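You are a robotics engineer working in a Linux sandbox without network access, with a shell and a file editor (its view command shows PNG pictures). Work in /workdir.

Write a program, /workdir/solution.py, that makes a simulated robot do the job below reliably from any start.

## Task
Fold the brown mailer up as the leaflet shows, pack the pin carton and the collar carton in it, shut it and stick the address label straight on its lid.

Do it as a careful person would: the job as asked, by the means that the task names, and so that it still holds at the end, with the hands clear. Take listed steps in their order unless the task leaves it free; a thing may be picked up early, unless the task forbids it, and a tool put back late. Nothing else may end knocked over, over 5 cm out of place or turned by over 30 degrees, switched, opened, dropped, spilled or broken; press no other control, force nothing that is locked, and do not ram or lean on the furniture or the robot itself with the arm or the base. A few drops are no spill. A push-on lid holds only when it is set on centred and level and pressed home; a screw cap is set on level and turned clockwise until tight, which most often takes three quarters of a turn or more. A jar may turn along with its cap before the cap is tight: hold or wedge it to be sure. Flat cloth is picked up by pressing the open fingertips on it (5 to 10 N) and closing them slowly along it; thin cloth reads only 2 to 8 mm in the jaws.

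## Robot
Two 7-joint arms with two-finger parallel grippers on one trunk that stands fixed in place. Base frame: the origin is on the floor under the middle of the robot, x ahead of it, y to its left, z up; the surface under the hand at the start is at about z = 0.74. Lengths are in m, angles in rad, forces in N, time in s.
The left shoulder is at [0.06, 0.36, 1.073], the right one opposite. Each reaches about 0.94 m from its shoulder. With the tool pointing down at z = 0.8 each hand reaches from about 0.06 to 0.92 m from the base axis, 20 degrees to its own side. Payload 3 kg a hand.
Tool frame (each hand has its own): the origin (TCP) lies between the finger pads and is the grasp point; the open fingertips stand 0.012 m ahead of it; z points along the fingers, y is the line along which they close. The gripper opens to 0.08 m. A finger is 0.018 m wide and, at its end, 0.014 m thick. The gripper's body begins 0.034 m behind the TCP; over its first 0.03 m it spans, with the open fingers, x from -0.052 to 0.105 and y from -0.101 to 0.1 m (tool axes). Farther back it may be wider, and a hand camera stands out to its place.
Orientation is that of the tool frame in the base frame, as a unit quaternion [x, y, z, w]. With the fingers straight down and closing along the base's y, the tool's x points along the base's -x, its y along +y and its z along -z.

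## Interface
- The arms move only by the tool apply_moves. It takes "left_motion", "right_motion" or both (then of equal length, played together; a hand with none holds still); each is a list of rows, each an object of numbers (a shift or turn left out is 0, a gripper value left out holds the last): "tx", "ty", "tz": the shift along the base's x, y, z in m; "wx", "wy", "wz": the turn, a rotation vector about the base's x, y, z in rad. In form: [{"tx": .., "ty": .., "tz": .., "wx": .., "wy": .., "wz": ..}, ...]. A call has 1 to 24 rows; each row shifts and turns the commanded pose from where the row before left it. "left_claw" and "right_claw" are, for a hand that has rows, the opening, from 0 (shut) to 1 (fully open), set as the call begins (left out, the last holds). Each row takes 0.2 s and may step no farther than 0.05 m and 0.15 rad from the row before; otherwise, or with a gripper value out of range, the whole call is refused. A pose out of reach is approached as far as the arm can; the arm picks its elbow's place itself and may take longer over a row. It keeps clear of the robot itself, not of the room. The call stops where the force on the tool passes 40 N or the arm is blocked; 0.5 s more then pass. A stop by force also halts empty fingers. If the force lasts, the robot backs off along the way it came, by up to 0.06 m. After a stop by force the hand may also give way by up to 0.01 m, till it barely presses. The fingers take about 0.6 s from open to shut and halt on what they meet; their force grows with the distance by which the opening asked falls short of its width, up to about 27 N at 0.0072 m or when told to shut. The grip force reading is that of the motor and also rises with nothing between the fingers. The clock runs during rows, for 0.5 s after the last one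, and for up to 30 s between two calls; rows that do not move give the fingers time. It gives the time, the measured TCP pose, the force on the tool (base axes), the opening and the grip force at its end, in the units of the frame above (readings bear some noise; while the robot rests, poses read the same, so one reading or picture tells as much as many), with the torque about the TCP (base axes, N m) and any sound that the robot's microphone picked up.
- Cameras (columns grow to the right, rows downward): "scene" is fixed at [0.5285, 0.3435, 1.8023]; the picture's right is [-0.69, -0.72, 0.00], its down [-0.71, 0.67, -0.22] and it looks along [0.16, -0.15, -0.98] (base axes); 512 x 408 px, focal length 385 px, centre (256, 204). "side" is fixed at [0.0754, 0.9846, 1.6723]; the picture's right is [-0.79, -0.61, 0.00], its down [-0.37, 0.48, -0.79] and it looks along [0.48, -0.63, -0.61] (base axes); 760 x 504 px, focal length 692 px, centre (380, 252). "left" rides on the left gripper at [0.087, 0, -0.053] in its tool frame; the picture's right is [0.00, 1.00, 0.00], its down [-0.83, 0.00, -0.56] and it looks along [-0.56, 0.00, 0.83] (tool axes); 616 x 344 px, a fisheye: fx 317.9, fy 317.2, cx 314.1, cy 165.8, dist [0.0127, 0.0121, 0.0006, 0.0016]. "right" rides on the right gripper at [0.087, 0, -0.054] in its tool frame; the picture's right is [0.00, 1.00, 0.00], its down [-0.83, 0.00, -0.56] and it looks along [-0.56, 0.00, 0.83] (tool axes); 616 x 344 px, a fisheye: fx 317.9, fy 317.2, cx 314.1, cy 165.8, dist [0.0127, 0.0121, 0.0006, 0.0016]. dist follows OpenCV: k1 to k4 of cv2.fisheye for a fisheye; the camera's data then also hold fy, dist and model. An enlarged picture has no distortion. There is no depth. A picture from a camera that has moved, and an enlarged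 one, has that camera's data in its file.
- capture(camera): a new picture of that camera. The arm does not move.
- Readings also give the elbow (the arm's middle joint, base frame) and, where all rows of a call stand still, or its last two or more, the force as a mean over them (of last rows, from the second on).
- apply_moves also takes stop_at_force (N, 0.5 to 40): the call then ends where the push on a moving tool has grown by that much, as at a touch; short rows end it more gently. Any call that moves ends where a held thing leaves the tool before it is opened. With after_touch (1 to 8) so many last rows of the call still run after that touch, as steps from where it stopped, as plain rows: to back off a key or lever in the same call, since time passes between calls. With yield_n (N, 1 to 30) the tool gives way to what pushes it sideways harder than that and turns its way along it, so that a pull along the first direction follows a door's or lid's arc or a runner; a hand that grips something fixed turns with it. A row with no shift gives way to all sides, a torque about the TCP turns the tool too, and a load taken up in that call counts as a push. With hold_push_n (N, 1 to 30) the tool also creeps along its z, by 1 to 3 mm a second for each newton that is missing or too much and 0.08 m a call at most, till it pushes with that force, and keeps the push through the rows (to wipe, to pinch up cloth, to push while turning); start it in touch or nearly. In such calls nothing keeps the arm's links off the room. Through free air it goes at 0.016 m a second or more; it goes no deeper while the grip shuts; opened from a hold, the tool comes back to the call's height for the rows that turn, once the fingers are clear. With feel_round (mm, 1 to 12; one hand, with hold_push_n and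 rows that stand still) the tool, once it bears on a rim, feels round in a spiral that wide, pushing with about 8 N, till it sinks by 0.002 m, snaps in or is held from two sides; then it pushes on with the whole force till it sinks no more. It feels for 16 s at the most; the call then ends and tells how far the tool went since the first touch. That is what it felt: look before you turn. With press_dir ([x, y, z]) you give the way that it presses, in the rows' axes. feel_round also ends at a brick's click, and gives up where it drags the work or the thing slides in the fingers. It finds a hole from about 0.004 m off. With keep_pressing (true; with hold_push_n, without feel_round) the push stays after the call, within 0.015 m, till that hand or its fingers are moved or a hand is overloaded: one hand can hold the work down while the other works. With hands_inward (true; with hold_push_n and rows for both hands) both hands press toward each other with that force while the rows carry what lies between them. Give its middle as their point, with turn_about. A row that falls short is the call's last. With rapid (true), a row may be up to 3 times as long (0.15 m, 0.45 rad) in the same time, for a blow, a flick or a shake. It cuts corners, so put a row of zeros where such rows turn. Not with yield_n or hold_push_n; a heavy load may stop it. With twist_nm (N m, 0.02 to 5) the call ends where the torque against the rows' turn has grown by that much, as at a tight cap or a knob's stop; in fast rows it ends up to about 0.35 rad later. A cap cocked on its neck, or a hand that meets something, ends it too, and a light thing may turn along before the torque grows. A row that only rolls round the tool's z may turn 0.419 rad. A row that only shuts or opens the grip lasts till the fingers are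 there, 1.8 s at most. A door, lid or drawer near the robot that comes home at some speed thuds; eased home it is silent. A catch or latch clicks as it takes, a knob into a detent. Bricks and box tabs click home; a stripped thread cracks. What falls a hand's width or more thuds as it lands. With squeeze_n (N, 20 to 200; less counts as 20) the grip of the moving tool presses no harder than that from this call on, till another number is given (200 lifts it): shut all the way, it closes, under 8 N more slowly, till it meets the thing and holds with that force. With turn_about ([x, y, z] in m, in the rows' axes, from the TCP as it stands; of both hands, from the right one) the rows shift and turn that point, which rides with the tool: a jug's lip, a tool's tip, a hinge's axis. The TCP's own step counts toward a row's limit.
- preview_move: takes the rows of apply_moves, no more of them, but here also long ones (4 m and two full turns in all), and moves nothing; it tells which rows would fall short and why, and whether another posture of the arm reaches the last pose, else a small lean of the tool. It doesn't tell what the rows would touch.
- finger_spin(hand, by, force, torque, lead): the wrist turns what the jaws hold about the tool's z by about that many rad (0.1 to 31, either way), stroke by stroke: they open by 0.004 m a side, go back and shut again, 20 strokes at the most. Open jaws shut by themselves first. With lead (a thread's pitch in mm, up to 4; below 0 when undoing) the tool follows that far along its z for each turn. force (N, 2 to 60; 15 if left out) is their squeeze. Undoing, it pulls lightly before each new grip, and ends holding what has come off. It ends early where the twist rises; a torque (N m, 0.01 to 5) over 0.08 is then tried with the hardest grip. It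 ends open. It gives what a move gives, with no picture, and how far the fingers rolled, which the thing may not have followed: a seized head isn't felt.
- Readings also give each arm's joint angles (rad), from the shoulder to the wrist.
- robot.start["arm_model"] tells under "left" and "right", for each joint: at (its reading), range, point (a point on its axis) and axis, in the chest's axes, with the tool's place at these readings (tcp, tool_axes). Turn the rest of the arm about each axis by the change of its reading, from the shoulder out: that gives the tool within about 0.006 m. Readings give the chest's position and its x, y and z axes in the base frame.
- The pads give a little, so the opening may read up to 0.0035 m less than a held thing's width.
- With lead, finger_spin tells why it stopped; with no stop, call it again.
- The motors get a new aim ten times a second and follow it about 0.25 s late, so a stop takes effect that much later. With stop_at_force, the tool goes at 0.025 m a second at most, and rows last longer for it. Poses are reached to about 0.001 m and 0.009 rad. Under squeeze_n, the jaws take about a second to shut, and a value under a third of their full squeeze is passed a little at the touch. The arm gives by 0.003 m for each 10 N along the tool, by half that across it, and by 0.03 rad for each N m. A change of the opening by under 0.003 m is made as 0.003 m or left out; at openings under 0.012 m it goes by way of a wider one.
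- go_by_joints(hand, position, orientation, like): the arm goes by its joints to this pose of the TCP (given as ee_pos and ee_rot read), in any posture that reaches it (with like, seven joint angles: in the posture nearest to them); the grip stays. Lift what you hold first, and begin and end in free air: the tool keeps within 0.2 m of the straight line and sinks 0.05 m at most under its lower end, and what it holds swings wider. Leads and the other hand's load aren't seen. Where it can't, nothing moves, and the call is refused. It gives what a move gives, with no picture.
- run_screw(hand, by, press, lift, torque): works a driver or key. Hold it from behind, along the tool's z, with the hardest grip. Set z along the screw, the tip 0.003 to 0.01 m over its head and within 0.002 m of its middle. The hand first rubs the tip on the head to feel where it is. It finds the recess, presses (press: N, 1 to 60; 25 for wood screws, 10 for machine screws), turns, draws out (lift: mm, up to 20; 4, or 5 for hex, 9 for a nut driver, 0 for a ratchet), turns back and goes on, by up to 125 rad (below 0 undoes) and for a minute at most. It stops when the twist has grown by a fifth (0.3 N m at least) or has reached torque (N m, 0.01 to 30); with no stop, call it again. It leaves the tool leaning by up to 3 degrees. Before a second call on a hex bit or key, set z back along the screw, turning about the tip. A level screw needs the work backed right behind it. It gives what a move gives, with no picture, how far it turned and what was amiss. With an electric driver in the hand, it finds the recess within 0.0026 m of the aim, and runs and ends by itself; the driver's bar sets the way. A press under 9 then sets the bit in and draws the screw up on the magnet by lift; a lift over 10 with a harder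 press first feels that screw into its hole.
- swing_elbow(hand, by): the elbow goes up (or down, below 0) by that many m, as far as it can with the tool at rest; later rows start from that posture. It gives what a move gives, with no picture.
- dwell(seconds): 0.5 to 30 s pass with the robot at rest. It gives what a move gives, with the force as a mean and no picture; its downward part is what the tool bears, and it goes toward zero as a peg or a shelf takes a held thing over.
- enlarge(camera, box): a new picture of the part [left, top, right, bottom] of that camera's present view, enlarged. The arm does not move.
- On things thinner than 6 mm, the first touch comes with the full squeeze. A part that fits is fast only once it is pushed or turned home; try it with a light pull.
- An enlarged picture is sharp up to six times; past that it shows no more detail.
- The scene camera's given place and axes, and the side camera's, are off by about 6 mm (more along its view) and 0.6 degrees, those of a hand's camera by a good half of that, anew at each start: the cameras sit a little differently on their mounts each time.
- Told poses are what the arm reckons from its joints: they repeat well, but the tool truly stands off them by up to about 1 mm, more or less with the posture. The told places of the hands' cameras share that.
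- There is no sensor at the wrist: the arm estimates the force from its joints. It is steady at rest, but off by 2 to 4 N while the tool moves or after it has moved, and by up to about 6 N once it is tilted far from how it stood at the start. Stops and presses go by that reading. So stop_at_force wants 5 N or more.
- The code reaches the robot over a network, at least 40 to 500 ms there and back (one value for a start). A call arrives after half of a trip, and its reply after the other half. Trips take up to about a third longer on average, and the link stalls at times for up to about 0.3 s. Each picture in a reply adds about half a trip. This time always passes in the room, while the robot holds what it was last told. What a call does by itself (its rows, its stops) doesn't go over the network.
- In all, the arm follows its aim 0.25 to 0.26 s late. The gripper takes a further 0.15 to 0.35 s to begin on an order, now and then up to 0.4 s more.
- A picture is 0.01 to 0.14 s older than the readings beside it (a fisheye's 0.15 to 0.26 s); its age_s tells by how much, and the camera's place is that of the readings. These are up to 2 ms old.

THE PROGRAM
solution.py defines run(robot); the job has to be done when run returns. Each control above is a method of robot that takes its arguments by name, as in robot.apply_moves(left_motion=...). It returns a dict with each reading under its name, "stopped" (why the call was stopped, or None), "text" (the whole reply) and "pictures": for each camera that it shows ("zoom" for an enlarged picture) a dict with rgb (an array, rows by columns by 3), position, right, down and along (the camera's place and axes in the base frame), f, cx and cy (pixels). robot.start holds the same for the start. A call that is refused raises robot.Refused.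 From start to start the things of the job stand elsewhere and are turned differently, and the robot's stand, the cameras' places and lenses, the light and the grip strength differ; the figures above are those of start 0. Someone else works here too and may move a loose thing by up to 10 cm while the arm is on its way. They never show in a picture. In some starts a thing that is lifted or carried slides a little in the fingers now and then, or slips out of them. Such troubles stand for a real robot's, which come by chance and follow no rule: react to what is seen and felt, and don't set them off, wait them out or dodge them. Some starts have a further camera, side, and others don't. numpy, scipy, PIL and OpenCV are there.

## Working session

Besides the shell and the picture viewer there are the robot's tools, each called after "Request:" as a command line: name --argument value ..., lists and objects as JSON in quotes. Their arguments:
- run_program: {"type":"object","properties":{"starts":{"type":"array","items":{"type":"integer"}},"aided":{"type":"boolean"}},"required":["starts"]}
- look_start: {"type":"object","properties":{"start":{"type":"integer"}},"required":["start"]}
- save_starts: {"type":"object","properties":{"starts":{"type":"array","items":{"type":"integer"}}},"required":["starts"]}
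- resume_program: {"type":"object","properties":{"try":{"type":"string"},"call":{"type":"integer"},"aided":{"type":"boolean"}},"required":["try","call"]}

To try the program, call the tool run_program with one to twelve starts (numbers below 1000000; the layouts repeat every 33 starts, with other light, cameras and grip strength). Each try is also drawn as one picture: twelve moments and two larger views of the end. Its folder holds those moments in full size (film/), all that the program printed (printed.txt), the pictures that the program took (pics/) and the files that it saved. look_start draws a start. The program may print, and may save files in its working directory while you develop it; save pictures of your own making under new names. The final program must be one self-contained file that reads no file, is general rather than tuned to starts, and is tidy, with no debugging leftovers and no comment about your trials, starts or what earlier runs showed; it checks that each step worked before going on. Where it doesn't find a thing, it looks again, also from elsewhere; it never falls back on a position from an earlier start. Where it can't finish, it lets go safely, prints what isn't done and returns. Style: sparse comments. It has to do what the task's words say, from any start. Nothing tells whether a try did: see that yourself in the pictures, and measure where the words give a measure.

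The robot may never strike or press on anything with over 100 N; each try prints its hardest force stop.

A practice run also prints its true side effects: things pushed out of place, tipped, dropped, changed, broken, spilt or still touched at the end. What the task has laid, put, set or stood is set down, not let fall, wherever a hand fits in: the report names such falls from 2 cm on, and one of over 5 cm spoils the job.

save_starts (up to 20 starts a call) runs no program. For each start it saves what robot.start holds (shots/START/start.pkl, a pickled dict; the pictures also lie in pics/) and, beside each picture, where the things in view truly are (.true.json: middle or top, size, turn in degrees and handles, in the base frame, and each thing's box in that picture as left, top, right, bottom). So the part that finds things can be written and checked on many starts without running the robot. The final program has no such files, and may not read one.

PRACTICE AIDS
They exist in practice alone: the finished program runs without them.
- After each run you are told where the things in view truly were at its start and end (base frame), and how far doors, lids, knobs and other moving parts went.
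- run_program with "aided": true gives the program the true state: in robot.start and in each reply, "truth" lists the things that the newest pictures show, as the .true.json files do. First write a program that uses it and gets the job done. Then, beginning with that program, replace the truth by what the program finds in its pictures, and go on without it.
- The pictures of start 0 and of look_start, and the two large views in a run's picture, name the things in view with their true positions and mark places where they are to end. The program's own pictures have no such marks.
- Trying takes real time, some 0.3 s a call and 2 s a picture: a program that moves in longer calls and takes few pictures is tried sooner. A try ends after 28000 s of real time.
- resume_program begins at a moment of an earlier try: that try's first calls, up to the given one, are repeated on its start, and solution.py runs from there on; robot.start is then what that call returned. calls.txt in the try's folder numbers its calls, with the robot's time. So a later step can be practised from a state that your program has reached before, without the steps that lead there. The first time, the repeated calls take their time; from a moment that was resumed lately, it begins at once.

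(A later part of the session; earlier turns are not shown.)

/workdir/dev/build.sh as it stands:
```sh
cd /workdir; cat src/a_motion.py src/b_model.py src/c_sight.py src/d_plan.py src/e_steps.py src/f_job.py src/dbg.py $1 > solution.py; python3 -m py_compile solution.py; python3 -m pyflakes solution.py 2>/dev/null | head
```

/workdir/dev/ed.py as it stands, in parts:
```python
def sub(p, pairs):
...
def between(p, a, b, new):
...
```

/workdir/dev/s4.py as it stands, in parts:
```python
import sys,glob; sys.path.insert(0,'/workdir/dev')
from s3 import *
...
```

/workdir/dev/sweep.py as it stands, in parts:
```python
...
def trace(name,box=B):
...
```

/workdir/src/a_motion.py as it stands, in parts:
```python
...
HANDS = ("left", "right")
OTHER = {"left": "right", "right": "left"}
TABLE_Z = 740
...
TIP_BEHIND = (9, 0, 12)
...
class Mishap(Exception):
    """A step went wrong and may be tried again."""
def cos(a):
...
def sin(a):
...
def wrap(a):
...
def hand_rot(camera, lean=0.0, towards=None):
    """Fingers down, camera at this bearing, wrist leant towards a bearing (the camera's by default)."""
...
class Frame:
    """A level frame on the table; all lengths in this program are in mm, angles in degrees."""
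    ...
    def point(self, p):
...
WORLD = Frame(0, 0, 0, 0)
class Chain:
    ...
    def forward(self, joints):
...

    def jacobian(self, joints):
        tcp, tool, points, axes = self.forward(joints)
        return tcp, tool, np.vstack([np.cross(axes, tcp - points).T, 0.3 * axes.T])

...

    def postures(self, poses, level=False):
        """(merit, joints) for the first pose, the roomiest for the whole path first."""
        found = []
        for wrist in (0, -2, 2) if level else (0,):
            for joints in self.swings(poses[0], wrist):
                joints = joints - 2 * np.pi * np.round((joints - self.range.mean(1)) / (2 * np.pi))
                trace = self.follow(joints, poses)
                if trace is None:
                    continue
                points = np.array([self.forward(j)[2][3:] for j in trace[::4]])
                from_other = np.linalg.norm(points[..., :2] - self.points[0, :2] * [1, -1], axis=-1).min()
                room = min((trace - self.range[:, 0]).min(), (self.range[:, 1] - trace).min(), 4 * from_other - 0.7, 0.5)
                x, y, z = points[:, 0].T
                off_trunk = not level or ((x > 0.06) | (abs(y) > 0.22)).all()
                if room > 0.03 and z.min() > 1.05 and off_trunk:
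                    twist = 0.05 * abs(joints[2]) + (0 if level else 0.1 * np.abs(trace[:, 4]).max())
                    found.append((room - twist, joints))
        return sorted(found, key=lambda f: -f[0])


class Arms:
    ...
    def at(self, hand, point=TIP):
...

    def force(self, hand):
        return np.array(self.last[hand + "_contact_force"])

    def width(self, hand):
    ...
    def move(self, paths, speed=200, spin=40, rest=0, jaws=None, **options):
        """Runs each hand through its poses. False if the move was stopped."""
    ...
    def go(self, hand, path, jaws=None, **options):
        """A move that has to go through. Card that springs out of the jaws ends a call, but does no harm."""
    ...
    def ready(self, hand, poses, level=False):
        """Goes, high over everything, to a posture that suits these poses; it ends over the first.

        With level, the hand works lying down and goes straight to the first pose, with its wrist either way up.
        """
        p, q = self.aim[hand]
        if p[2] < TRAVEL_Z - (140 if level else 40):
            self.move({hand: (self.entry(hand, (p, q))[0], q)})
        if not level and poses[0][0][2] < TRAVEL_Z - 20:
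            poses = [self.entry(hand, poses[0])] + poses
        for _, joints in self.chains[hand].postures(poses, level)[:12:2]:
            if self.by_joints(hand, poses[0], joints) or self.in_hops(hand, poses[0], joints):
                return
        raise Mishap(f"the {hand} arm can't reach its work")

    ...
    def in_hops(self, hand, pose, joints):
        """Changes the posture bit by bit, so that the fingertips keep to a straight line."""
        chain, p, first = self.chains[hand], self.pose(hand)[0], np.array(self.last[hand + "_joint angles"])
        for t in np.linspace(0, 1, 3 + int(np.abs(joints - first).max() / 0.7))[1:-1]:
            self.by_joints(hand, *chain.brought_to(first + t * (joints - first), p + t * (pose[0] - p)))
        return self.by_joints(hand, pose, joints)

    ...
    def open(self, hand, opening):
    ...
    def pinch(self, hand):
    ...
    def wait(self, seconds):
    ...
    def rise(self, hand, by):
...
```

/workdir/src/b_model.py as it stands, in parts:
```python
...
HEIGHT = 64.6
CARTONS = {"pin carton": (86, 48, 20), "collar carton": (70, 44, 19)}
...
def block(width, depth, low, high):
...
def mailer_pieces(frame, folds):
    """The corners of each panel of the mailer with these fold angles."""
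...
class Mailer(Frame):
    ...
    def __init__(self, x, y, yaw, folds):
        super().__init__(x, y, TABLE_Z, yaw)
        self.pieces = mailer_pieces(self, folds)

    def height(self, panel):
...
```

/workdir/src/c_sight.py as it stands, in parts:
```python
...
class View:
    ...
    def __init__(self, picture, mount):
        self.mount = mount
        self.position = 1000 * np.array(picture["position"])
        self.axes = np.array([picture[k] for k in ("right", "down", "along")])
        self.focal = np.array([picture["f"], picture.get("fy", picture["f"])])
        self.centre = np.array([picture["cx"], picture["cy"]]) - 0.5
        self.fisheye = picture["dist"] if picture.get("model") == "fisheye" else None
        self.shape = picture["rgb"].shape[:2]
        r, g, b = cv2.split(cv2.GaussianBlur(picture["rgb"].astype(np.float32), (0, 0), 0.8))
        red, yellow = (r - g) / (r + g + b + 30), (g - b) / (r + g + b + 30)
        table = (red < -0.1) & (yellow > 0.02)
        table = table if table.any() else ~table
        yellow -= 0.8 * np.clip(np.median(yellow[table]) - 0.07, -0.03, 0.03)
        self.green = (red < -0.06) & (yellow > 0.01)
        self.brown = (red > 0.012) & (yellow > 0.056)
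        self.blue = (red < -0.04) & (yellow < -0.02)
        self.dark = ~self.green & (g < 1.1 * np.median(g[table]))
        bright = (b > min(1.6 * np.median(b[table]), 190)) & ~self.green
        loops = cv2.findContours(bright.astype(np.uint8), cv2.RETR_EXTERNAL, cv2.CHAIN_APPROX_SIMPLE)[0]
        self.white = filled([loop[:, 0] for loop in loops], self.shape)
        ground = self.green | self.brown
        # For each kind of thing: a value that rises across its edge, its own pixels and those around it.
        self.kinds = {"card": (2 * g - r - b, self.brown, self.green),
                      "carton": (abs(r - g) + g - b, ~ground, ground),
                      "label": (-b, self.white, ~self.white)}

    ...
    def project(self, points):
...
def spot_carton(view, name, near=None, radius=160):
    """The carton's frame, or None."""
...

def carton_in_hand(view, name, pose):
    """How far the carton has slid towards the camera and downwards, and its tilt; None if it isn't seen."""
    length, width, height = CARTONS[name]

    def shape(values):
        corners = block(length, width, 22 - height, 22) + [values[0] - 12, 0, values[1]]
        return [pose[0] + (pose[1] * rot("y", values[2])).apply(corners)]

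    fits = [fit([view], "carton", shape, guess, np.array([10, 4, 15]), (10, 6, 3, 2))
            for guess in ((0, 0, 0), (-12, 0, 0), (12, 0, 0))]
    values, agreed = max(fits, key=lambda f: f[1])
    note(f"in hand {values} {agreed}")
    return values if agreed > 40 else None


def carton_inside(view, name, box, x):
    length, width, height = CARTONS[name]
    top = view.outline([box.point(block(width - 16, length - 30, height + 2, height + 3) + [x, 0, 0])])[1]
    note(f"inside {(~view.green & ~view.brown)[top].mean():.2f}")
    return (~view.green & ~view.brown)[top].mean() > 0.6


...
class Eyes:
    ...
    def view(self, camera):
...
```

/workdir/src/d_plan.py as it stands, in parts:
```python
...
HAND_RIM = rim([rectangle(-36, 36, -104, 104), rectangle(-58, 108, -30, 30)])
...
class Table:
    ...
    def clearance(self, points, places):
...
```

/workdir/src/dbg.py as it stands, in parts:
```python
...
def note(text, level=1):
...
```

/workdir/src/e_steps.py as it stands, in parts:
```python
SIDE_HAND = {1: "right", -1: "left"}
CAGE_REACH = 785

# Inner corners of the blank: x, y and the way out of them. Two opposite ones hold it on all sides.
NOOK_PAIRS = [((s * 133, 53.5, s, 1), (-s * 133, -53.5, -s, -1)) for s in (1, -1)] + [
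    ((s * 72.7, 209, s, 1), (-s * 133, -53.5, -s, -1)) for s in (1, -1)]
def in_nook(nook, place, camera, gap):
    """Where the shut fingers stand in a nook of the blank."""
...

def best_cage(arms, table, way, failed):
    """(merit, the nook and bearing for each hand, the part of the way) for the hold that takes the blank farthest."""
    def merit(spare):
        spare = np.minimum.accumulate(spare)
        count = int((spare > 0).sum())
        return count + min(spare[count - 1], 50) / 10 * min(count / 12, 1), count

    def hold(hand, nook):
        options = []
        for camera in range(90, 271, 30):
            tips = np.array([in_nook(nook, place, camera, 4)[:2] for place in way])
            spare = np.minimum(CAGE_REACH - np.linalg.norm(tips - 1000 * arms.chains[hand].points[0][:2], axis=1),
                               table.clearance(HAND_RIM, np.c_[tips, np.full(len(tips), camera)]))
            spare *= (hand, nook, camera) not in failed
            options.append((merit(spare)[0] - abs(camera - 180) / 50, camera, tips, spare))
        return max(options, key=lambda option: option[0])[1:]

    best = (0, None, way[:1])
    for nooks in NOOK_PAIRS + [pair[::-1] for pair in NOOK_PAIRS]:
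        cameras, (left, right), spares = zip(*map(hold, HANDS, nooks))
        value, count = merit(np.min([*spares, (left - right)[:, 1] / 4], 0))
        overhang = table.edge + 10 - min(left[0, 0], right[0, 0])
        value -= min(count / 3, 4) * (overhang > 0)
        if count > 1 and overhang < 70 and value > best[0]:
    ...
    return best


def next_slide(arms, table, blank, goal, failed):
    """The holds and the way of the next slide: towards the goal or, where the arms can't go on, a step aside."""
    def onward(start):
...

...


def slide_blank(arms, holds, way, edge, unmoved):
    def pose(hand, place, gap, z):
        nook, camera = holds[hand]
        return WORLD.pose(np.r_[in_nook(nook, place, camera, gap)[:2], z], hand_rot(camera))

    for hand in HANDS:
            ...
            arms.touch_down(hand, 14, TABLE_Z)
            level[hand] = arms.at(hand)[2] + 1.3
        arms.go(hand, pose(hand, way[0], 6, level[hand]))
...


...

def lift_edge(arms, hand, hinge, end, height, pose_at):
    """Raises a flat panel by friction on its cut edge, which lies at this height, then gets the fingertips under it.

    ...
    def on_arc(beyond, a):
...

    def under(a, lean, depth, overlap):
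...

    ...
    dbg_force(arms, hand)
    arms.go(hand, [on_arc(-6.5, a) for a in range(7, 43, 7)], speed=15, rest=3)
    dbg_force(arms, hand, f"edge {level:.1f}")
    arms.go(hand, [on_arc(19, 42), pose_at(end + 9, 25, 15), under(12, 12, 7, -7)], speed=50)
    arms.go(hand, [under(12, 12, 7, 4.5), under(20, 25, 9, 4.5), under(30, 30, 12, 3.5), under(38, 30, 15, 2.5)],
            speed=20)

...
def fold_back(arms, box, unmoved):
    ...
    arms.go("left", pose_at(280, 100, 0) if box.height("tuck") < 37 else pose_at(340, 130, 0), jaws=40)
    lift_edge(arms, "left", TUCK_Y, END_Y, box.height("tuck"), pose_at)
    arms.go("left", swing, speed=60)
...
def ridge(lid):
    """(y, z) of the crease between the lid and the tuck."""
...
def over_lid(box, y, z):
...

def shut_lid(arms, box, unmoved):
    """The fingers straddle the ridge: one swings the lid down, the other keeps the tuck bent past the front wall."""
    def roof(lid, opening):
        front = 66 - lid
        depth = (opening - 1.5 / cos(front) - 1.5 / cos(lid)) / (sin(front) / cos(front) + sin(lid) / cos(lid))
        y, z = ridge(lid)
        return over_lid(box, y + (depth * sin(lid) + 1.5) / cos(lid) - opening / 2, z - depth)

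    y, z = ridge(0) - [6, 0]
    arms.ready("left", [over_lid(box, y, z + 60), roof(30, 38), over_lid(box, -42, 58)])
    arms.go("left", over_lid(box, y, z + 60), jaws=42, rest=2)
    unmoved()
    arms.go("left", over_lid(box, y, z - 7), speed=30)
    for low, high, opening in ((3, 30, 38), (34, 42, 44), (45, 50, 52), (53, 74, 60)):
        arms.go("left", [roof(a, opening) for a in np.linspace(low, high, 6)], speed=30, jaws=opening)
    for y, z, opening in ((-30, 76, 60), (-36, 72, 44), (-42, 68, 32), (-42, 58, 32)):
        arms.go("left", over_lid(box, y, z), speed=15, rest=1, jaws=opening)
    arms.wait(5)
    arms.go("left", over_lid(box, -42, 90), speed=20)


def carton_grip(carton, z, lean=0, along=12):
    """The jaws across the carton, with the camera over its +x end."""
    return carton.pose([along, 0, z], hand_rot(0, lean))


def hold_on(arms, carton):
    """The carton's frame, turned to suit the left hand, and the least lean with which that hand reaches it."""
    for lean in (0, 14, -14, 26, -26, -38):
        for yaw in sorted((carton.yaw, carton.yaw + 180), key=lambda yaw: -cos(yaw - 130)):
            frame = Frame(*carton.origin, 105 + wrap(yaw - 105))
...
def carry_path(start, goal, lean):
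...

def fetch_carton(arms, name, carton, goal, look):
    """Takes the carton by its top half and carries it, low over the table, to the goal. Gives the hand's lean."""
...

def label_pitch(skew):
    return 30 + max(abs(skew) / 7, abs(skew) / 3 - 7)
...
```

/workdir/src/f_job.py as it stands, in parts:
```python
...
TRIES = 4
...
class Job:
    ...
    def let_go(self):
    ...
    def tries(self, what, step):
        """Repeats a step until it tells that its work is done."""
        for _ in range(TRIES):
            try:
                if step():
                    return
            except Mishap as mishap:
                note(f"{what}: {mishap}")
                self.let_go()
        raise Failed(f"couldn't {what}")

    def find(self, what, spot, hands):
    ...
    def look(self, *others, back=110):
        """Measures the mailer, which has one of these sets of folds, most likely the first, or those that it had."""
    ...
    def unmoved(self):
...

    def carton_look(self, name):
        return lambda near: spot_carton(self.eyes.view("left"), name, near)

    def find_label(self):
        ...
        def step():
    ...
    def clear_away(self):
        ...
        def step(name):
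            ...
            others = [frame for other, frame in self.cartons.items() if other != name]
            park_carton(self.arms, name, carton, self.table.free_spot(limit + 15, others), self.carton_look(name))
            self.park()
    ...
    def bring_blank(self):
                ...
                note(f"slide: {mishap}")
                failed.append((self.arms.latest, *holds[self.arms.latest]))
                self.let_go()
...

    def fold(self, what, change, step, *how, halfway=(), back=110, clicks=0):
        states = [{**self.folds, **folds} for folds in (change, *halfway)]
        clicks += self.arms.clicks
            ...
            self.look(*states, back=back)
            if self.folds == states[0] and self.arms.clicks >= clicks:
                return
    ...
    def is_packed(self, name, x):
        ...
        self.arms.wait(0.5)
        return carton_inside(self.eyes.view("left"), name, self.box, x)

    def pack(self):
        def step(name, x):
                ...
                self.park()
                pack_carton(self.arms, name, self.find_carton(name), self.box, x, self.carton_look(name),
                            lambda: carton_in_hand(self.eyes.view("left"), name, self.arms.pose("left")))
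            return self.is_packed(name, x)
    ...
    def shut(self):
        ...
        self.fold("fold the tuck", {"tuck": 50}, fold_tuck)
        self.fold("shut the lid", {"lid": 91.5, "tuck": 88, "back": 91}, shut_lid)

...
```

```bash
cd /workdir; cp -r src src_ctx9; cat > dev/p.py <<'EOF'
import sys; sys.path.insert(0,'/workdir/dev')
from ed import *
sub('src/a_motion.py', [
('''    def jacobian(self, joints):
''','''    def forearm(self, joints):
        """Points from the elbow to the last joint."""
        points = self.forward(joints)[2]
        return np.vstack([np.linspace(points[3], points[5], 6), points[6]])

    def jacobian(self, joints):
'''),
('''    def postures(self, poses, level=False):
        """(merit, joints) for the first pose, the roomiest for the whole path first."""
''','''    def postures(self, poses, level=False, other_arm=np.zeros((1, 3))):
        """(merit, joints) for the first pose, the roomiest for the whole path first."""
'''),
('''                points = np.array([self.forward(j)[2][3:] for j in trace[::4]])
''','''                points = np.array([self.forearm(j) for j in trace[::4]])
                gap = np.linalg.norm(points[:, :-1, None] - other_arm, axis=-1).min()
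'''),
('''                    found.append((room - twist, joints))
''','''                    found.append((room - twist - np.clip(5 * (0.23 - gap), 0, 0.25), joints))
'''),
('''        for _, joints in self.chains[hand].postures(poses, level)[:12:2]:
''','''        other_arm = self.chains[OTHER[hand]].forearm(self.joints(OTHER[hand]))
        for _, joints in self.chains[hand].postures(poses, level, other_arm)[:12:2]:
'''),
('''self.pose(hand)[0], np.array(self.last[hand + "_joint angles"])
''','''self.pose(hand)[0], self.joints(hand)
'''),
('''    def force(self, hand):
''','''    def joints(self, hand):
        return np.array(self.last[hand + "_joint angles"])

    def force(self, hand):
'''),
])
sub('src/b_model.py', [
('''        self.pieces = mailer_pieces(self, folds)
''','''        self.folds, self.pieces = folds, mailer_pieces(self, folds)
''')])
between('src/c_sight.py','def carton_in_hand','def carton_inside','''def has_slid(before, after, pose):
    """Compares two pictures of the print on a carton that was pinched at this pose."""
    patch = before.project(pose[0] + pose[1].apply(block(40, 32, 2, 2) + [8, 0, 0]))
    (left, top), (right, bottom) = patch.min(0).astype(int), patch.max(0).astype(int)
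    scores = cv2.matchTemplate(after.grey, before.grey[top:bottom, left:right], cv2.TM_CCOEFF_NORMED)
    _, score, _, found = cv2.minMaxLoc(scores)
    note(f"slid? {score:.2f} {found[0] - left} {found[1] - top}")
    return score < 0.6 or math.dist(found, (left, top)) > 8


''')
sub('src/c_sight.py', [('''        self.green = (red < -0.06)''','''        self.grey = (r + g + b) / 3
        self.green = (red < -0.06)''')])

between('src/e_steps.py','def best_cage','def next_slide','''def off_line(points, a, b):
    """How far each point is from the stretch between a and b."""
    t = np.clip(((points - a) * (b - a)).sum(1) / ((b - a) ** 2).sum(1), 0, 1)
    return np.linalg.norm(points - a - t[:, None] * (b - a), axis=1)


def best_cage(arms, table, way, failed):
    """(merit, each hand's nook, bearing and lean, the part of the way) for the hold that takes the blank farthest."""
    def merit(spare):
        spare = np.minimum.accumulate(spare)
        count = int((spare > 0).sum())
        return count + min(spare[count - 1], 50) / 10 * min(count / 12, 1), count

    def hold(shoulder, nook):
        options, inward = [], way[:, 2] + math.degrees(math.atan2(-nook[3], -nook[2]))
        for camera, lean in itertools.product(range(90, 271, 30), (0, 20)):
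            tips = np.array([in_nook(nook, place, camera, 4)[:2] for place in way])
            wrists = tips + 3.2 * lean * np.array([cos(camera), sin(camera)])
            spare = np.minimum(CAGE_REACH - np.linalg.norm(wrists - shoulder, axis=1),
                               table.clearance(HAND_RIM + lean, np.c_[tips, np.full(len(tips), camera)]))
            if lean:  # only over the card, which would else ride up the fingers
                spare *= abs(wrap(camera - inward)) < 65
            options.append((merit(spare)[0] - abs(camera - 180) / 50 - lean / 13, (nook, camera, lean), tips, wrists, spare))
        return max(options, key=lambda option: option[0])[1:]

    best, shoulders = (0, None, way[:1]), [1000 * arms.chains[hand].points[0][:2] for hand in HANDS]
    for nooks in NOOK_PAIRS + [pair[::-1] for pair in NOOK_PAIRS]:
        holds, tips, (left, right), spares = zip(*map(hold, shoulders, nooks))
        apart = np.minimum(off_line(left, shoulders[1], right), off_line(right, shoulders[0], left)) - 185
        value, count = merit(np.min([*spares, apart, (left - right)[:, 1] / 4], 0))
        overhang = table.edge + 10 - min(tip[0, 0] for tip in tips)
        value = (value - min(count / 3, 4) * (overhang > 0)) / 4 ** failed.count(nooks)
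        if count > 1 and overhang < 70 and value > best[0]:
            best = value, dict(zip(HANDS, holds)), way[:count]
    return best


''')
sub('src/e_steps.py', [
('''        nook, camera = holds[hand]
        return WORLD.pose(np.r_[in_nook(nook, place, camera, gap)[:2], z], hand_rot(camera))
''','''        nook, camera, lean = holds[hand]
        x, y, _ = in_nook(nook, place, camera, gap)
        return WORLD.pose([x + 9 * cos(camera), y + 9 * sin(camera), z], hand_rot(camera, lean), TIP_BEHIND)
'''),
('''level[hand] = arms.at(hand)[2] + 1.3''','''level[hand] = arms.at(hand, TIP_BEHIND)[2] + 1.3'''),
('''def lift_edge(arms, hand, hinge, end, height, pose_at):''','''def lift_edge(arms, hand, hinge, end, height, pose_at, top=42):'''),
('''for a in range(7, 43, 7)], speed=15''','''for a in np.linspace(7, top, 6)], speed=15'''),
('''[on_arc(19, 42), pose_at''','''[on_arc(19, top), pose_at'''),
('''under(38, 30, 15, 2.5)],
            speed=20)''','''under(38, 30, 15, 2.5)],
            speed=20, stop_at_force=18)'''),
('''box.height("tuck"), pose_at)''','''box.height("tuck"), pose_at, 52)'''),
])
between('src/e_steps.py','def shut_lid','def carton_grip','''def shut_lid(arms, box, unmoved):
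    """The fingers straddle the ridge: one swings the lid down, the other keeps the tuck bent past the front wall."""
    def roof(lid, opening):
        front = 66 - lid
        depth = (opening - 1.5 / cos(front) - 1.5 / cos(lid)) / (sin(front) / cos(front) + sin(lid) / cos(lid))
        y, z = ridge(lid)
        return y + (depth * sin(lid) + 1.5) / cos(lid) - opening / 2, z - depth

    # Each stage: the lid's angle at its end, the opening and the way.
    stages = [(15, 60, [ridge(0) + [3, -7]]), (15, 42, [ridge(0) + [-6, -7]])]
    stages += [(high, opening, [roof(a, opening) for a in np.linspace(low, high, 6)])
               for low, high, opening in ((3, 30, 38), (34, 42, 44), (45, 50, 52), (53, 74, 60))]
    stages += [(80, 60, [(-30, 76)]), (80, 44, [(-36, 72)]), (180, 32, [(-42, 68)]), (180, 32, [(-42, 58)])]
    stages = [stage for stage in stages if stage[0] > box.folds.get("lid", 0)]
    _, opening, ((y, z), *_) = stages[0]
    arms.ready("left", [over_lid(box, y, z + 67), over_lid(box, *roof(30, 38)), over_lid(box, -42, 58)])
    arms.go("left", over_lid(box, y, z + 67), jaws=opening, rest=2)
    unmoved()
    for angle, opening, way in stages:
        arms.go("left", [over_lid(box, *p) for p in way], speed=30 if angle < 80 else 15, rest=int(len(way) == 1),
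                jaws=opening)
    arms.wait(5)
    height = arms.at("left")[2] - TABLE_Z
    note(f"lid at {height:.1f} {arms.force('left')}")
    arms.go("left", over_lid(box, -42, 90), speed=20)
    if height > HEIGHT + 2.5:
        raise Mishap("the lid isn't down")


''')
between('src/e_steps.py','def fetch_carton','def label_pitch','''def take_carton(arms, name, carton, goal, look):
    """Pinches the carton's top half. Gives the way, low over the table, to the goal, and the hand's lean."""
    carton, lean = hold_on(arms, carton)
    over = carton_grip(carton, 90, lean, 30)
    arms.ready("left", [over, carton_grip(carton, 10, lean)] + carry_path(carton, goal, lean))
    arms.go("left", over, jaws=80, rest=2)
    seen = spot_carton(look(), name, carton)
    if seen is None or np.linalg.norm(seen.origin - carton.origin) > 30:
        raise Mishap(f"the {name} isn't where it was")
    carton = Frame(*seen.origin, carton.yaw + wrap(2 * (seen.yaw - carton.yaw)) / 2)
    arms.go("left", carton_grip(carton, 40, lean), speed=100)
    if not arms.move({"left": carton_grip(carton, 10, lean)}, speed=25, rest=1, stop_at_force=9):
        raise Mishap(f"the fingers met the {name}'s top")
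    if abs(arms.pinch("left") - CARTONS[name][1]) > 5:
        raise Mishap(f"the fingers missed the {name}")
    arms.laden.add("left")
    return carry_path(carton, goal, lean), lean


def let_carton_go(arms, name):
    if abs(arms.width("left") - CARTONS[name][1]) > 5:
        raise Mishap(f"the {name} slipped out")
    arms.open("left", CARTONS[name][1] + 10)
    arms.rise("left", 60)


def set_down(arms, name, way, spot, lean):
    arms.go("left", way, speed=120)
    arms.move({"left": carton_grip(spot, 10, lean)}, speed=25, rest=1, stop_at_force=9)
    let_carton_go(arms, name)


def park_carton(arms, name, carton, spot, look):
    way, lean = take_carton(arms, name, carton, spot, look)
    set_down(arms, name, way, spot, lean)


def pack_carton(arms, name, carton, box, x, look):
    """The carton goes in across the box, as deep as the palm lets it, and back, out of the tuck's way."""
    def pose(x, y, z):
        return box.pose([x, y - GRIP_AHEAD, z], hand_rot(-90))

    beside = Frame(*box.point([-230, -8, 0]), 180 + wrap(box.yaw + 90))
    way, lean = take_carton(arms, name, carton, beside, look)
    if not lean:
        before, pinched = look(), arms.pose("left")
        over = [way[-1], pose(-200, -8, 42), pose(-200, -8, 92), pose(x, -5, 92)]
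        arms.go("left", way + over, speed=120, rest=2)
        if not has_slid(before, look(), pinched):
            arms.go("left", [pose(x, 1, 85), pose(x, 1, 76)], speed=50)
            arms.move({"left": [pose(x, 1, 30), pose(x, 4, 22)]}, speed=25, rest=1, stop_at_force=9)
            if arms.at("left")[2] < TABLE_Z + 34:
                let_carton_go(arms, name)
                arms.go("left", pose(x, -33, 110))
                return
        way = [pose(x, 0, 92)] + over[::-1]
    set_down(arms, name, way, beside, lean)
    raise Mishap(f"the {name} isn't held straight")


''')
sub('src/e_steps.py', [('def carton_grip(carton, z, lean=0, along=12):','def carton_grip(carton, z, lean=0, along=GRIP_AHEAD):'),
('CAGE_REACH = 785\n','CAGE_REACH = 785\nGRIP_AHEAD = 12\n')])
sub('src/f_job.py', [
('''    def carton_look(self, name):
        return lambda near: spot_carton(self.eyes.view("left"), name, near)
''','''    def left_view(self):
        return self.eyes.view("left")
'''),
('''others), self.carton_look(name))''','''others), self.left_view)'''),
('''self.box, x, self.carton_look(name),
                            lambda: carton_in_hand(self.eyes.view("left"), name, self.arms.pose("left")))''','''self.box, x, self.left_view)'''),
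('''carton_inside(self.eyes.view("left"), name''','''carton_inside(self.left_view(), name'''),
('''failed.append((self.arms.latest, *holds[self.arms.latest]))''','''failed.append(tuple(nook for nook, _, _ in holds.values()))'''),
('''    def fold(self, what, change, step, *how, halfway=(), back=110, clicks=0):
''','''    def fold(self, what, change, step, *how, halfway=(), back=110, clicks=0, by_touch=False):
        """Repeats a step until the mailer is seen with this change and, with by_touch, the step has run through."""
'''),
('''        for _ in range(TRIES):
            try:
                step(self.arms, self.box, *how, self.unmoved)
            except Mishap as mishap:
                note(f"{what}: {mishap}")
                self.let_go()
''','''        for _ in range(TRIES):
            felt = True
            try:
                step(self.arms, self.box, *how, self.unmoved)
            except Mishap as mishap:
                note(f"{what}: {mishap}")
                felt = not by_touch
                self.let_go()
'''),
('''if self.folds == states[0] and self.arms.clicks >= clicks:''','''if felt and self.folds == states[0] and self.arms.clicks >= clicks:'''),
('''"back": 91}, shut_lid)''','''"back": 91}, shut_lid, by_touch=True,
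                  halfway=[{"lid": 30, "tuck": 60}, {"lid": 55, "tuck": 55}, {"lid": 58, "tuck": 106}])'''),
])
EOF
python3 dev/p.py && bash dev/build.sh && grep -n "self.box = \|frame_at(place) if" src/f_job.py; time python3 dev/s4.py 3
```

```text
15:        self.box = self.misfit = self.table = self.places = None
70:            return frame_at(place) if score > 0.6 else None
85:            self.box = self.find_mailer(self.folds)
112:            self.box = self.eyes.calibrate(near, blank)
165:            self.box = self.find_mailer({})
174:                    self.box = place
178:                    self.box = self.find_mailer(self.folds)
273:            self.box = box
0 503.0 [681. 150.   0.] 3 3 2
1 302.0 [480.  60.   0.] 1 1 1
2 449.0 [619.  80.   0.] 3 2 1
3 500.0 [678. 110.   0.] 2 2 2
4 350.0 [528.  60.   0.] 2 1 1
5 452.0 [630. 140.   0.] 2 1 2
6 350.0 [520.  80.   0.] 1 1 1
7 452.0 [630.  60.   0.] 0 1 1
8 350.0 [528.  80.   0.] 1 2 1
9 452.0 [630.  90.   0.] 1 2 2
10 452.0 [630. 100.   0.] 2 1 1
11 449.0 [619.  80.   0.] 2 1 2
12 401.0 [579.  60.   0.] 1 2 1
13 350.0 [528.  60.   0.] 1 1 1
14 500.0 [678. 150.   0.] 4 1 2
15 350.0 [528. 100.   0.] 1 2 1
16 350.0 [528. 130.   0.] 1 1 1
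17 500.0 [678.  60.   0.] 1 2 2
18 503.0 [681.  60.   0.] 2 2 2
20 395.0 [573.  60.   0.] 2 1 1
22 398.0 [576. 180.   0.] 2 1 2
24 395.0 [573. 100.   0.] 1 1 1
27 350.0 [528.  60.   0.] 1 1 1
28 353.0 [531.  80.   0.] 1 1 1
30 452.0 [630. 210.   0.] 2 1 2
32 353.0 [531.  60.   0.] 2 1 1
real	0m26.380s
user	0m26.352s
sys	0m0.076s
```

Request:
run_program --starts '[0,5,7,14,15,27,12,18,19,21,23,25]' --aided true

```text
start 0: the program ran to its end; ended at 1671 s after 782 calls; force stops 0; side effects: none; picture: runs/063_start0/film.png
truly, at the start (base frame, m): brown mailer middle [0.655, 0.072, 0.741], turned -52.0 degrees; pin carton middle [0.814, 0.398, 0.75], turned -130.0 degrees; brown mailer inside top [0.658, 0.075, 0.743], turned -52.0 degrees; collar carton middle [0.764, 0.516, 0.749], turned 116.0 degrees; address label middle [0.631, -0.193, 0.815], turned -97.0 degrees; brown mailer front wall middle [0.589, 0.022, 0.741], turned to 0.0 degrees (shut 90.0, open 0.0); brown mailer left inner wall middle [0.539, 0.222, 0.741], turned to -0.0 degrees (shut 90.0, open 0.0); brown mailer right front ear middle [0.656, -0.063, 0.741], turned to -0.0 degrees (shut 90.0, open 0.0); brown mailer left front ear middle [0.524, 0.107, 0.741], turned to -0.0 degrees (shut 90.0, open 0.0); brown mailer left wall top middle [0.56, 0.195, 0.741], turned to -0.0 degrees (shut 90.0, open 0.0); label feeder middle [0.676, -0.198, 0.777], turned -97.0 degrees; brown mailer left back ear middle [0.653, 0.207, 0.741], turned to 0.0 degrees (shut 90.0, open 0.0); brown mailer left outer wall middle [0.581, 0.167, 0.741], turned to -0.0 degrees (shut 90.0, open 0.0); brown mailer left lid wing middle [0.723, 0.252, 0.741], turned to 0.0 degrees (shut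 90.0, open 0.0); brown mailer right outer wall middle [0.728, -0.022, 0.741], turned to -0.0 degrees (shut 90.0, open 0.0); brown mailer right wall top middle [0.75, -0.05, 0.741], turned to -0.0 degrees (shut 90.0, open 0.0)
truly, at the end (base frame, m): brown mailer middle [0.589, 0.214, 0.741], turned -89.0 degrees; pin carton middle [0.591, 0.241, 0.753], turned 0.0 degrees; brown mailer inside top [0.593, 0.214, 0.743], turned -89.0 degrees; collar carton middle [0.592, 0.186, 0.752], turned -179.0 degrees; address label middle [0.589, 0.198, 0.804], turned -89.0 degrees; brown mailer left wall top middle [0.587, 0.299, 0.804], turned to 91.5 degrees (shut 90.0, open 0.0)
truly, parts that move: brown mailer front wall turns from 90 (shut) to 0 (open) degrees: 0 at the start, -0.1 to 147.8 on the way, 89.2 at the end; brown mailer left inner wall turns from 90 (shut) to 0 (open) degrees: -0 at the start, -0 to 109.1 on the way, 87.9 at the end; brown mailer right front ear turns from 90 (shut) to 0 (open) degrees: -0 at the start, -30.8 to 153.4 on the way, 89.4 at the end; brown mailer left front ear turns from 90 (shut) to 0 (open) degrees: -0 at the start, -30.8 to 150.2 on the way, 89.4 at the end; brown mailer left wall top turns from 90 (shut) to 0 (open) degrees: -0 at the start, -0.5 to 98 on the way, 91.5 at the end; brown mailer left back ear turns from 90 (shut) to 0 (open) degrees: 0 at the start, -24.6 to 150.5 on the way, 89.5 at the end; brown mailer left outer wall turns from 90 (shut) to 0 (open) degrees: -0 at the start, -1.5 to 90.4 on the way, 89.6 at the end; brown mailer left lid wing turns from 90 (shut) to 0 (open) degrees: 0 at the start, 0 to 160.3 on the way, 93.5 at the end

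start 5: the program ran to its end; ended at 1521 s after 747 calls; force stops 0; side effects: none; picture: runs/063_start5/film.png
truly, at the start (base frame, m): brown mailer middle [0.599, 0.022, 0.741], turned -107.0 degrees; pin carton middle [0.521, 0.267, 0.75], turned 110.0 degrees; brown mailer inside top [0.602, 0.021, 0.743], turned -107.0 degrees; collar carton middle [0.749, 0.346, 0.749], turned 139.0 degrees; address label middle [0.621, -0.199, 0.815], turned -124.0 degrees; label feeder middle [0.659, -0.224, 0.777], turned -124.0 degrees; brown mailer left front ear middle [0.551, 0.149, 0.741], turned to -0.0 degrees (shut 90.0, open 0.0); brown mailer right outer wall middle [0.564, -0.093, 0.741], turned to -0.0 degrees (shut 90.0, open 0.0); brown mailer right wall top middle [0.554, -0.126, 0.741], turned to -0.0 degrees (shut 90.0, open 0.0); brown mailer right inner wall middle [0.545, -0.159, 0.741], turned to -0.0 degrees (shut 90.0, open 0.0); brown mailer right back ear middle [0.646, -0.104, 0.741], turned to 0.0 degrees (shut 90.0, open 0.0); brown mailer right front ear middle [0.49, -0.057, 0.741], turned to -0.0 degrees (shut 90.0, open 0.0); brown mailer left inner wall middle [0.653, 0.203, 0.741], turned to -0.0 degrees (shut 90.0, open 0.0); brown mailer left wall top middle [0.643, 0.171, 0.741], turned to -0.0 degrees (shut 90.0, open 0.0); brown mailer back wall middle [0.678, -0.001, 0.741], turned to -0.0 degrees (shut 90.0, open 0.0); brown mailer right lid wing middle [0.727, -0.12, 0.741], turned to 0.0 degrees (shut 90.0, open 0.0)
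truly, at the end (base frame, m): brown mailer middle [0.525, 0.183, 0.741], turned -90.0 degrees; pin carton middle [0.53, 0.211, 0.753], turned 179.0 degrees; brown mailer inside top [0.529, 0.183, 0.743], turned -90.0 degrees; address label middle [0.524, 0.165, 0.804], turned -91.0 degrees; brown mailer left wall top middle [0.525, 0.269, 0.804], turned to 91.8 degrees (shut 90.0, open 0.0)
truly, parts that move: brown mailer left front ear turns from 90 (shut) to 0 (open) degrees: -0 at the start, -33.5 to 151.1 on the way, 89.4 at the end; brown mailer right outer wall turns from 90 (shut) to 0 (open) degrees: -0 at the start, -0.2 to 90.4 on the way, 89.6 at the end; brown mailer right wall top turns from 90 (shut) to 0 (open) degrees: -0 at the start, -0.5 to 96 on the way, 90.5 at the end; brown mailer right inner wall turns from 90 (shut) to 0 (open) degrees: -0 at the start, -0 to 110.5 on the way, 88.8 at the end; brown mailer right back ear turns from 90 (shut) to 0 (open) degrees: 0 at the start, -24.8 to 151.7 on the way, 89.5 at the end; brown mailer right front ear turns from 90 (shut) to 0 (open) degrees: -0 at the start, -33.5 to 149.2 on the way, 89.4 at the end; brown mailer left inner wall turns from 90 (shut) to 0 (open) degrees: -0 at the start, -0 to 110.6 on the way, 87.6 at the end; brown mailer left wall top turns from 90 (shut) to 0 (open) degrees: -0 at the start, -0.7 to 98 on the way, 91.8 at the end

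start 7: the program ran to its end; ended at 1108 s after 470 calls; force stops 1, the hardest at 40 N; side effects: none; picture: runs/063_start7/film.png
truly, at the start (base frame, m): brown mailer middle [0.582, 0.001, 0.741], turned -99.0 degrees; pin carton middle [0.525, 0.266, 0.75], turned 53.0 degrees; brown mailer inside top [0.586, 0.0, 0.743], turned -99.0 degrees; collar carton middle [0.665, 0.375, 0.749], turned 124.0 degrees; address label middle [0.671, -0.374, 0.815], turned -100.0 degrees; brown mailer left inner wall middle [0.611, 0.188, 0.741], turned to -0.0 degrees (shut 90.0, open 0.0); brown mailer left wall top middle [0.606, 0.154, 0.741], turned to -0.0 degrees (shut 90.0, open 0.0); brown mailer right back ear middle [0.646, -0.118, 0.741], turned to 0.0 degrees (shut 90.0, open 0.0); brown mailer left front ear middle [0.518, 0.12, 0.741], turned to -0.0 degrees (shut 90.0, open 0.0); brown mailer right lid wing middle [0.729, -0.123, 0.741], turned to 0.0 degrees (shut 90.0, open 0.0); brown mailer right inner wall middle [0.553, -0.186, 0.741], turned to -0.0 degrees (shut 90.0, open 0.0); brown mailer right wall top middle [0.558, -0.152, 0.741], turned to -0.0 degrees (shut 90.0, open 0.0); brown mailer left outer wall middle [0.601, 0.12, 0.741], turned to -0.0 degrees (shut 90.0, open 0.0); brown mailer right outer wall middle [0.564, -0.118, 0.741], turned to -0.0 degrees (shut 90.0, open 0.0); label feeder middle [0.715, -0.382, 0.777], turned -100.0 degrees; brown mailer back wall middle [0.664, -0.012, 0.741], turned to -0.0 degrees (shut 90.0, open 0.0)
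truly, at the end (base frame, m): brown mailer middle [0.568, 0.002, 0.741], turned -86.0 degrees; pin carton middle [0.664, 0.567, 0.75], turned 180.0 degrees; brown mailer inside top [0.572, 0.002, 0.743], turned -86.0 degrees; collar carton middle [0.528, 0.568, 0.749], turned 180.0 degrees; address label middle [0.671, -0.374, 0.815], turned -100.0 degrees; brown mailer left lid wing middle [0.611, 0.106, 0.854], turned to 0.1 degrees (shut 90.0, open 0.0); brown mailer right lid wing middle [0.626, -0.094, 0.854], turned to 0.0 degrees (shut 90.0, open 0.0); brown mailer left inner wall middle [0.554, 0.189, 0.75], turned to 8.2 degrees (shut 90.0, open 0.0); brown mailer right wall top middle [0.575, -0.083, 0.804], turned to 91.4 degrees (shut 90.0, open 0.0); brown mailer tuck flap middle [0.605, 0.005, 0.93], turned to 19.4 degrees (shut 90.0, open 0.0); brown mailer left wall top middle [0.556, 0.156, 0.742], turned to 6.6 degrees (shut 90.0, open 0.0); brown mailer right front ear middle [0.546, -0.085, 0.771], turned to 89.4 degrees (shut 90.0, open 0.0); brown mailer left front ear middle [0.531, 0.091, 0.771], turned to 71.7 degrees (shut 90.0, open 0.0); brown mailer right outer wall middle [0.575, -0.086, 0.773], turned to 89.6 degrees (shut 90.0, open 0.0); brown mailer right inner wall middle [0.575, -0.079, 0.774], turned to 87.9 degrees (shut 90.0, open 0.0); label feeder middle [0.715, -0.382, 0.777], turned -100.0 degrees
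truly, parts that move: brown mailer left inner wall turns from 90 (shut) to 0 (open) degrees: -0 at the start, -0 to 27.6 on the way, 8.2 at the end; brown mailer left wall top turns from 90 (shut) to 0 (open) degrees: -0 at the start, -0.2 to 19.8 on the way, 6.6 at the end; brown mailer right back ear turns from 90 (shut) to 0 (open) degrees: 0 at the start, -22.1 to 149.8 on the way, 89.4 at the end; brown mailer left front ear turns from 90 (shut) to 0 (open) degrees: -0 at the start, -47.6 to 149.9 on the way, 71.7 at the end; brown mailer right lid wing turns from 90 (shut) to 0 (open) degrees: 0 at the start, 0 to 0 on the way, 0 at the end; brown mailer right inner wall turns from 90 (shut) to 0 (open) degrees: -0 at the start, -0 to 114.2 on the way, 87.9 at the end; brown mailer right wall top turns from 90 (shut) to 0 (open) degrees: -0 at the start, -0.5 to 94.2 on the way, 91.4 at the end; brown mailer left outer wall turns from 90 (shut) to 0 (open) degrees: -0 at the start, -1.3 to 5.7 on the way, 0 at the end

start 14: the program ran to its end; ended at 1470 s after 709 calls; force stops 0; side effects: none; picture: runs/063_start14/film.png
truly, at the start (base frame, m): brown mailer middle [0.603, 0.239, 0.741], turned -73.0 degrees; pin carton middle [0.76, 0.581, 0.75], turned 121.0 degrees; brown mailer inside top [0.607, 0.24, 0.743], turned -73.0 degrees; collar carton middle [0.644, 0.453, 0.749], turned -80.0 degrees; address label middle [0.634, -0.19, 0.815], turned -95.0 degrees; brown mailer left front ear middle [0.494, 0.318, 0.741], turned to -0.0 degrees (shut 90.0, open 0.0); brown mailer left inner wall middle [0.549, 0.419, 0.741], turned to -0.0 degrees (shut 90.0, open 0.0); brown mailer left wall top middle [0.559, 0.387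, 0.741], turned to -0.0 degrees (shut 90.0, open 0.0); brown mailer right front ear middle [0.556, 0.112, 0.741], turned to -0.0 degrees (shut 90.0, open 0.0); brown mailer left outer wall middle [0.569, 0.354, 0.741], turned to -0.0 degrees (shut 90.0, open 0.0); brown mailer right wall top middle [0.648, 0.09, 0.741], turned to -0.0 degrees (shut 90.0, open 0.0); brown mailer right inner wall middle [0.658, 0.058, 0.741], turned to -0.0 degrees (shut 90.0, open 0.0); brown mailer right outer wall middle [0.638, 0.124, 0.741], turned to -0.0 degrees (shut 90.0, open 0.0); brown mailer front wall middle [0.524, 0.215, 0.741], turned to 0.0 degrees (shut 90.0, open 0.0); brown mailer left back ear middle [0.651, 0.365, 0.741], turned to 0.0 degrees (shut 90.0, open 0.0); label feeder middle [0.678, -0.194, 0.777], turned -95.0 degrees
truly, at the end (base frame, m): brown mailer middle [0.59, 0.212, 0.741], turned -87.0 degrees; pin carton middle [0.592, 0.24, 0.753], turned -179.0 degrees; brown mailer inside top [0.594, 0.212, 0.743], turned -87.0 degrees; collar carton middle [0.596, 0.184, 0.752], turned 3.0 degrees; address label middle [0.592, 0.194, 0.804], turned -86.0 degrees; brown mailer left wall top middle [0.585, 0.297, 0.804], turned to 91.8 degrees (shut 90.0, open 0.0)
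truly, parts that move: brown mailer left front ear turns from 90 (shut) to 0 (open) degrees: -0 at the start, -29.1 to 153.1 on the way, 89.4 at the end; brown mailer left inner wall turns from 90 (shut) to 0 (open) degrees: -0 at the start, -0 to 110.7 on the way, 87.5 at the end; brown mailer left wall top turns from 90 (shut) to 0 (open) degrees: -0 at the start, -0.3 to 98.4 on the way, 91.8 at the end; brown mailer right front ear turns from 90 (shut) to 0 (open) degrees: -0 at the start, -29.1 to 152 on the way, 89.4 at the end; brown mailer left outer wall turns from 90 (shut) to 0 (open) degrees: -0 at the start, -1.2 to 90.4 on the way, 89.6 at the end; brown mailer right wall top turns from 90 (shut) to 0 (open) degrees: -0 at the start, -0.7 to 95.6 on the way, 92.1 at the end; brown mailer right inner wall turns from 90 (shut) to 0 (open) degrees: -0 at the start, -0 to 110 on the way, 87.3 at the end; brown mailer right outer wall turns from 90 (shut) to 0 (open) degrees: -0 at the start, -0.1 to 90.4 on the way, 89.6 at the end

start 15: the program ran to its end; ended at 1356 s after 634 calls; force stops 0; side effects: none; picture: runs/063_start15/film.png
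truly, at the start (base frame, m): brown mailer middle [0.483, 0.077, 0.741], turned -62.0 degrees; pin carton middle [0.494, 0.377, 0.75], turned 22.0 degrees; brown mailer inside top [0.486, 0.079, 0.743], turned -62.0 degrees; collar carton middle [0.623, 0.404, 0.749], turned 180.0 degrees; address label middle [0.633, -0.239, 0.815], turned -76.0 degrees; label feeder middle [0.677, -0.228, 0.777], turned -76.0 degrees; brown mailer right inner wall middle [0.57, -0.09, 0.741], turned to -0.0 degrees (shut 90.0, open 0.0); brown mailer right wall top middle [0.554, -0.06, 0.741], turned to -0.0 degrees (shut 90.0, open 0.0); brown mailer right outer wall middle [0.538, -0.029, 0.741], turned to -0.0 degrees (shut 90.0, open 0.0); brown mailer right back ear middle [0.605, 0.019, 0.741], turned to 0.0 degrees (shut 90.0, open 0.0); brown mailer right front ear middle [0.46, -0.056, 0.741], turned to -0.0 degrees (shut 90.0, open 0.0); brown mailer left inner wall middle [0.395, 0.244, 0.741], turned to -0.0 degrees (shut 90.0, open 0.0); brown mailer left back ear middle [0.505, 0.21, 0.741], turned to 0.0 degrees (shut 90.0, open 0.0); brown mailer left wall top middle [0.411, 0.214, 0.741], turned to -0.0 degrees (shut 90.0, open 0.0); brown mailer left lid wing middle [0.582, 0.242, 0.741], turned to 0.0 degrees (shut 90.0, open 0.0); brown mailer left outer wall middle [0.427, 0.183, 0.741], turned to -0.0 degrees (shut 90.0, open 0.0)
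truly, at the end (base frame, m): brown mailer middle [0.523, 0.147, 0.741], turned -89.0 degrees; pin carton middle [0.526, 0.175, 0.753], turned -1.0 degrees; brown mailer inside top [0.527, 0.148, 0.743], turned -89.0 degrees; collar carton middle [0.525, 0.12, 0.752], turned -179.0 degrees; address label middle [0.525, 0.13, 0.804], turned -90.0 degrees
truly, parts that move: brown mailer right inner wall turns from 90 (shut) to 0 (open) degrees: -0 at the start, -0 to 112 on the way, 90.1 at the end; brown mailer right wall top turns from 90 (shut) to 0 (open) degrees: -0 at the start, -0.7 to 97.4 on the way, 89.2 at the end; brown mailer right outer wall turns from 90 (shut) to 0 (open) degrees: -0 at the start, -0.1 to 90.4 on the way, 89.6 at the end; brown mailer right back ear turns from 90 (shut) to 0 (open) degrees: 0 at the start, -26.6 to 150 on the way, 89.5 at the end; brown mailer right front ear turns from 90 (shut) to 0 (open) degrees: -0 at the start, -42.9 to 151.7 on the way, 89.4 at the end; brown mailer left inner wall turns from 90 (shut) to 0 (open) degrees: -0 at the start, -0 to 111.8 on the way, 88.5 at the end; brown mailer left back ear turns from 90 (shut) to 0 (open) degrees: 0 at the start, -26.6 to 149.3 on the way, 89.5 at the end; brown mailer left wall top turns from 90 (shut) to 0 (open) degrees: -0 at the start, -0.6 to 97.7 on the way, 90.8 at the end

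start 27: the program ran to its end; ended at 1425 s after 664 calls; force stops 0; side effects: none; picture: runs/063_start27/film.png
truly, at the start (base frame, m): brown mailer middle [0.539, -0.177, 0.741], turned -34.0 degrees; pin carton middle [0.46, 0.176, 0.75], turned 136.0 degrees; brown mailer inside top [0.541, -0.173, 0.743], turned -34.0 degrees; collar carton middle [0.665, 0.209, 0.749], turned 32.0 degrees; address label middle [0.637, -0.387, 0.815], turned -101.0 degrees; brown mailer right front ear middle [0.583, -0.304, 0.741], turned to -0.0 degrees (shut 90.0, open 0.0); brown mailer front wall middle [0.493, -0.245, 0.741], turned to 0.0 degrees (shut 90.0, open 0.0); label feeder middle [0.682, -0.396, 0.777], turned -101.0 degrees; brown mailer right outer wall middle [0.639, -0.243, 0.741], turned to -0.0 degrees (shut 90.0, open 0.0); brown mailer right wall top middle [0.668, -0.262, 0.741], turned to -0.0 degrees (shut 90.0, open 0.0); brown mailer tuck flap middle [0.672, 0.025, 0.741], turned to -0.0 degrees (shut 90.0, open 0.0); brown mailer left front ear middle [0.404, -0.185, 0.741], turned to -0.0 degrees (shut 90.0, open 0.0); leaflet middle [0.892, 0.043, 0.873], turned -91.0 degrees; brown mailer right inner wall middle [0.696, -0.281, 0.741], turned to -0.0 degrees (shut 90.0, open 0.0); brown mailer left lid wing middle [0.546, 0.016, 0.741], turned to 0.0 degrees (shut 90.0, open 0.0); brown mailer left outer wall middle [0.439, -0.11, 0.741], turned to -0.0 degrees (shut 90.0, open 0.0)
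truly, at the end (base frame, m): brown mailer middle [0.565, 0.002, 0.741], turned -92.0 degrees; pin carton middle [0.569, 0.029, 0.753], turned 178.0 degrees; brown mailer inside top [0.569, 0.002, 0.743], turned -92.0 degrees; collar carton middle [0.567, -0.027, 0.752], turned -2.0 degrees; address label middle [0.565, -0.014, 0.804], turned -92.0 degrees; label feeder middle [0.682, -0.396, 0.777], turned -101.0 degrees
truly, parts that move: brown mailer right front ear turns from 90 (shut) to 0 (open) degrees: -0 at the start, -33.8 to 147.7 on the way, 89.4 at the end; brown mailer front wall turns from 90 (shut) to 0 (open) degrees: 0 at the start, 0 to 148.6 on the way, 89.2 at the end; brown mailer right outer wall turns from 90 (shut) to 0 (open) degrees: -0 at the start, -0.1 to 90.4 on the way, 89.6 at the end; brown mailer right wall top turns from 90 (shut) to 0 (open) degrees: -0 at the start, -0.7 to 97.7 on the way, 92.7 at the end; brown mailer tuck flap turns from 90 (shut) to 0 (open) degrees: -0 at the start, -0.1 to 114.5 on the way, 88.1 at the end; brown mailer left front ear turns from 90 (shut) to 0 (open) degrees: -0 at the start, -33.8 to 152.6 on the way, 89.4 at the end; brown mailer right inner wall turns from 90 (shut) to 0 (open) degrees: -0 at the start, -0 to 111.5 on the way, 86.7 at the end; brown mailer left lid wing turns from 90 (shut) to 0 (open) degrees: 0 at the start, 0 to 159.8 on the way, 93.3 at the end

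start 12: the program ran to its end; ended at 836 s after 374 calls; force stops 0; side effects: none; picture: runs/063_start12/film.png
truly, at the start (base frame, m): brown mailer middle [0.508, 0.077, 0.741], turned -73.0 degrees; pin carton middle [0.564, 0.371, 0.75], turned -6.0 degrees; brown mailer inside top [0.512, 0.078, 0.743], turned -73.0 degrees; collar carton middle [0.746, 0.293, 0.749], turned -119.0 degrees; address label middle [0.609, -0.272, 0.815], turned -98.0 degrees; label feeder middle [0.653, -0.278, 0.777], turned -98.0 degrees; brown mailer left back ear middle [0.554, 0.203, 0.741], turned to 0.0 degrees (shut 90.0, open 0.0); brown mailer left inner wall middle [0.453, 0.257, 0.741], turned to -0.0 degrees (shut 90.0, open 0.0); brown mailer left lid wing middle [0.636, 0.221, 0.741], turned to 0.0 degrees (shut 90.0, open 0.0); brown mailer left wall top middle [0.463, 0.225, 0.741], turned to -0.0 degrees (shut 90.0, open 0.0); brown mailer right inner wall middle [0.564, -0.104, 0.741], turned to -0.0 degrees (shut 90.0, open 0.0); brown mailer left outer wall middle [0.473, 0.191, 0.741], turned to -0.0 degrees (shut 90.0, open 0.0); brown mailer right wall top middle [0.554, -0.071, 0.741], turned to -0.0 degrees (shut 90.0, open 0.0); brown mailer right outer wall middle [0.544, -0.038, 0.741], turned to -0.0 degrees (shut 90.0, open 0.0); brown mailer right back ear middle [0.618, -0.002, 0.741], turned to 0.0 degrees (shut 90.0, open 0.0); brown mailer right front ear middle [0.462, -0.05, 0.741], turned to -0.0 degrees (shut 90.0, open 0.0)
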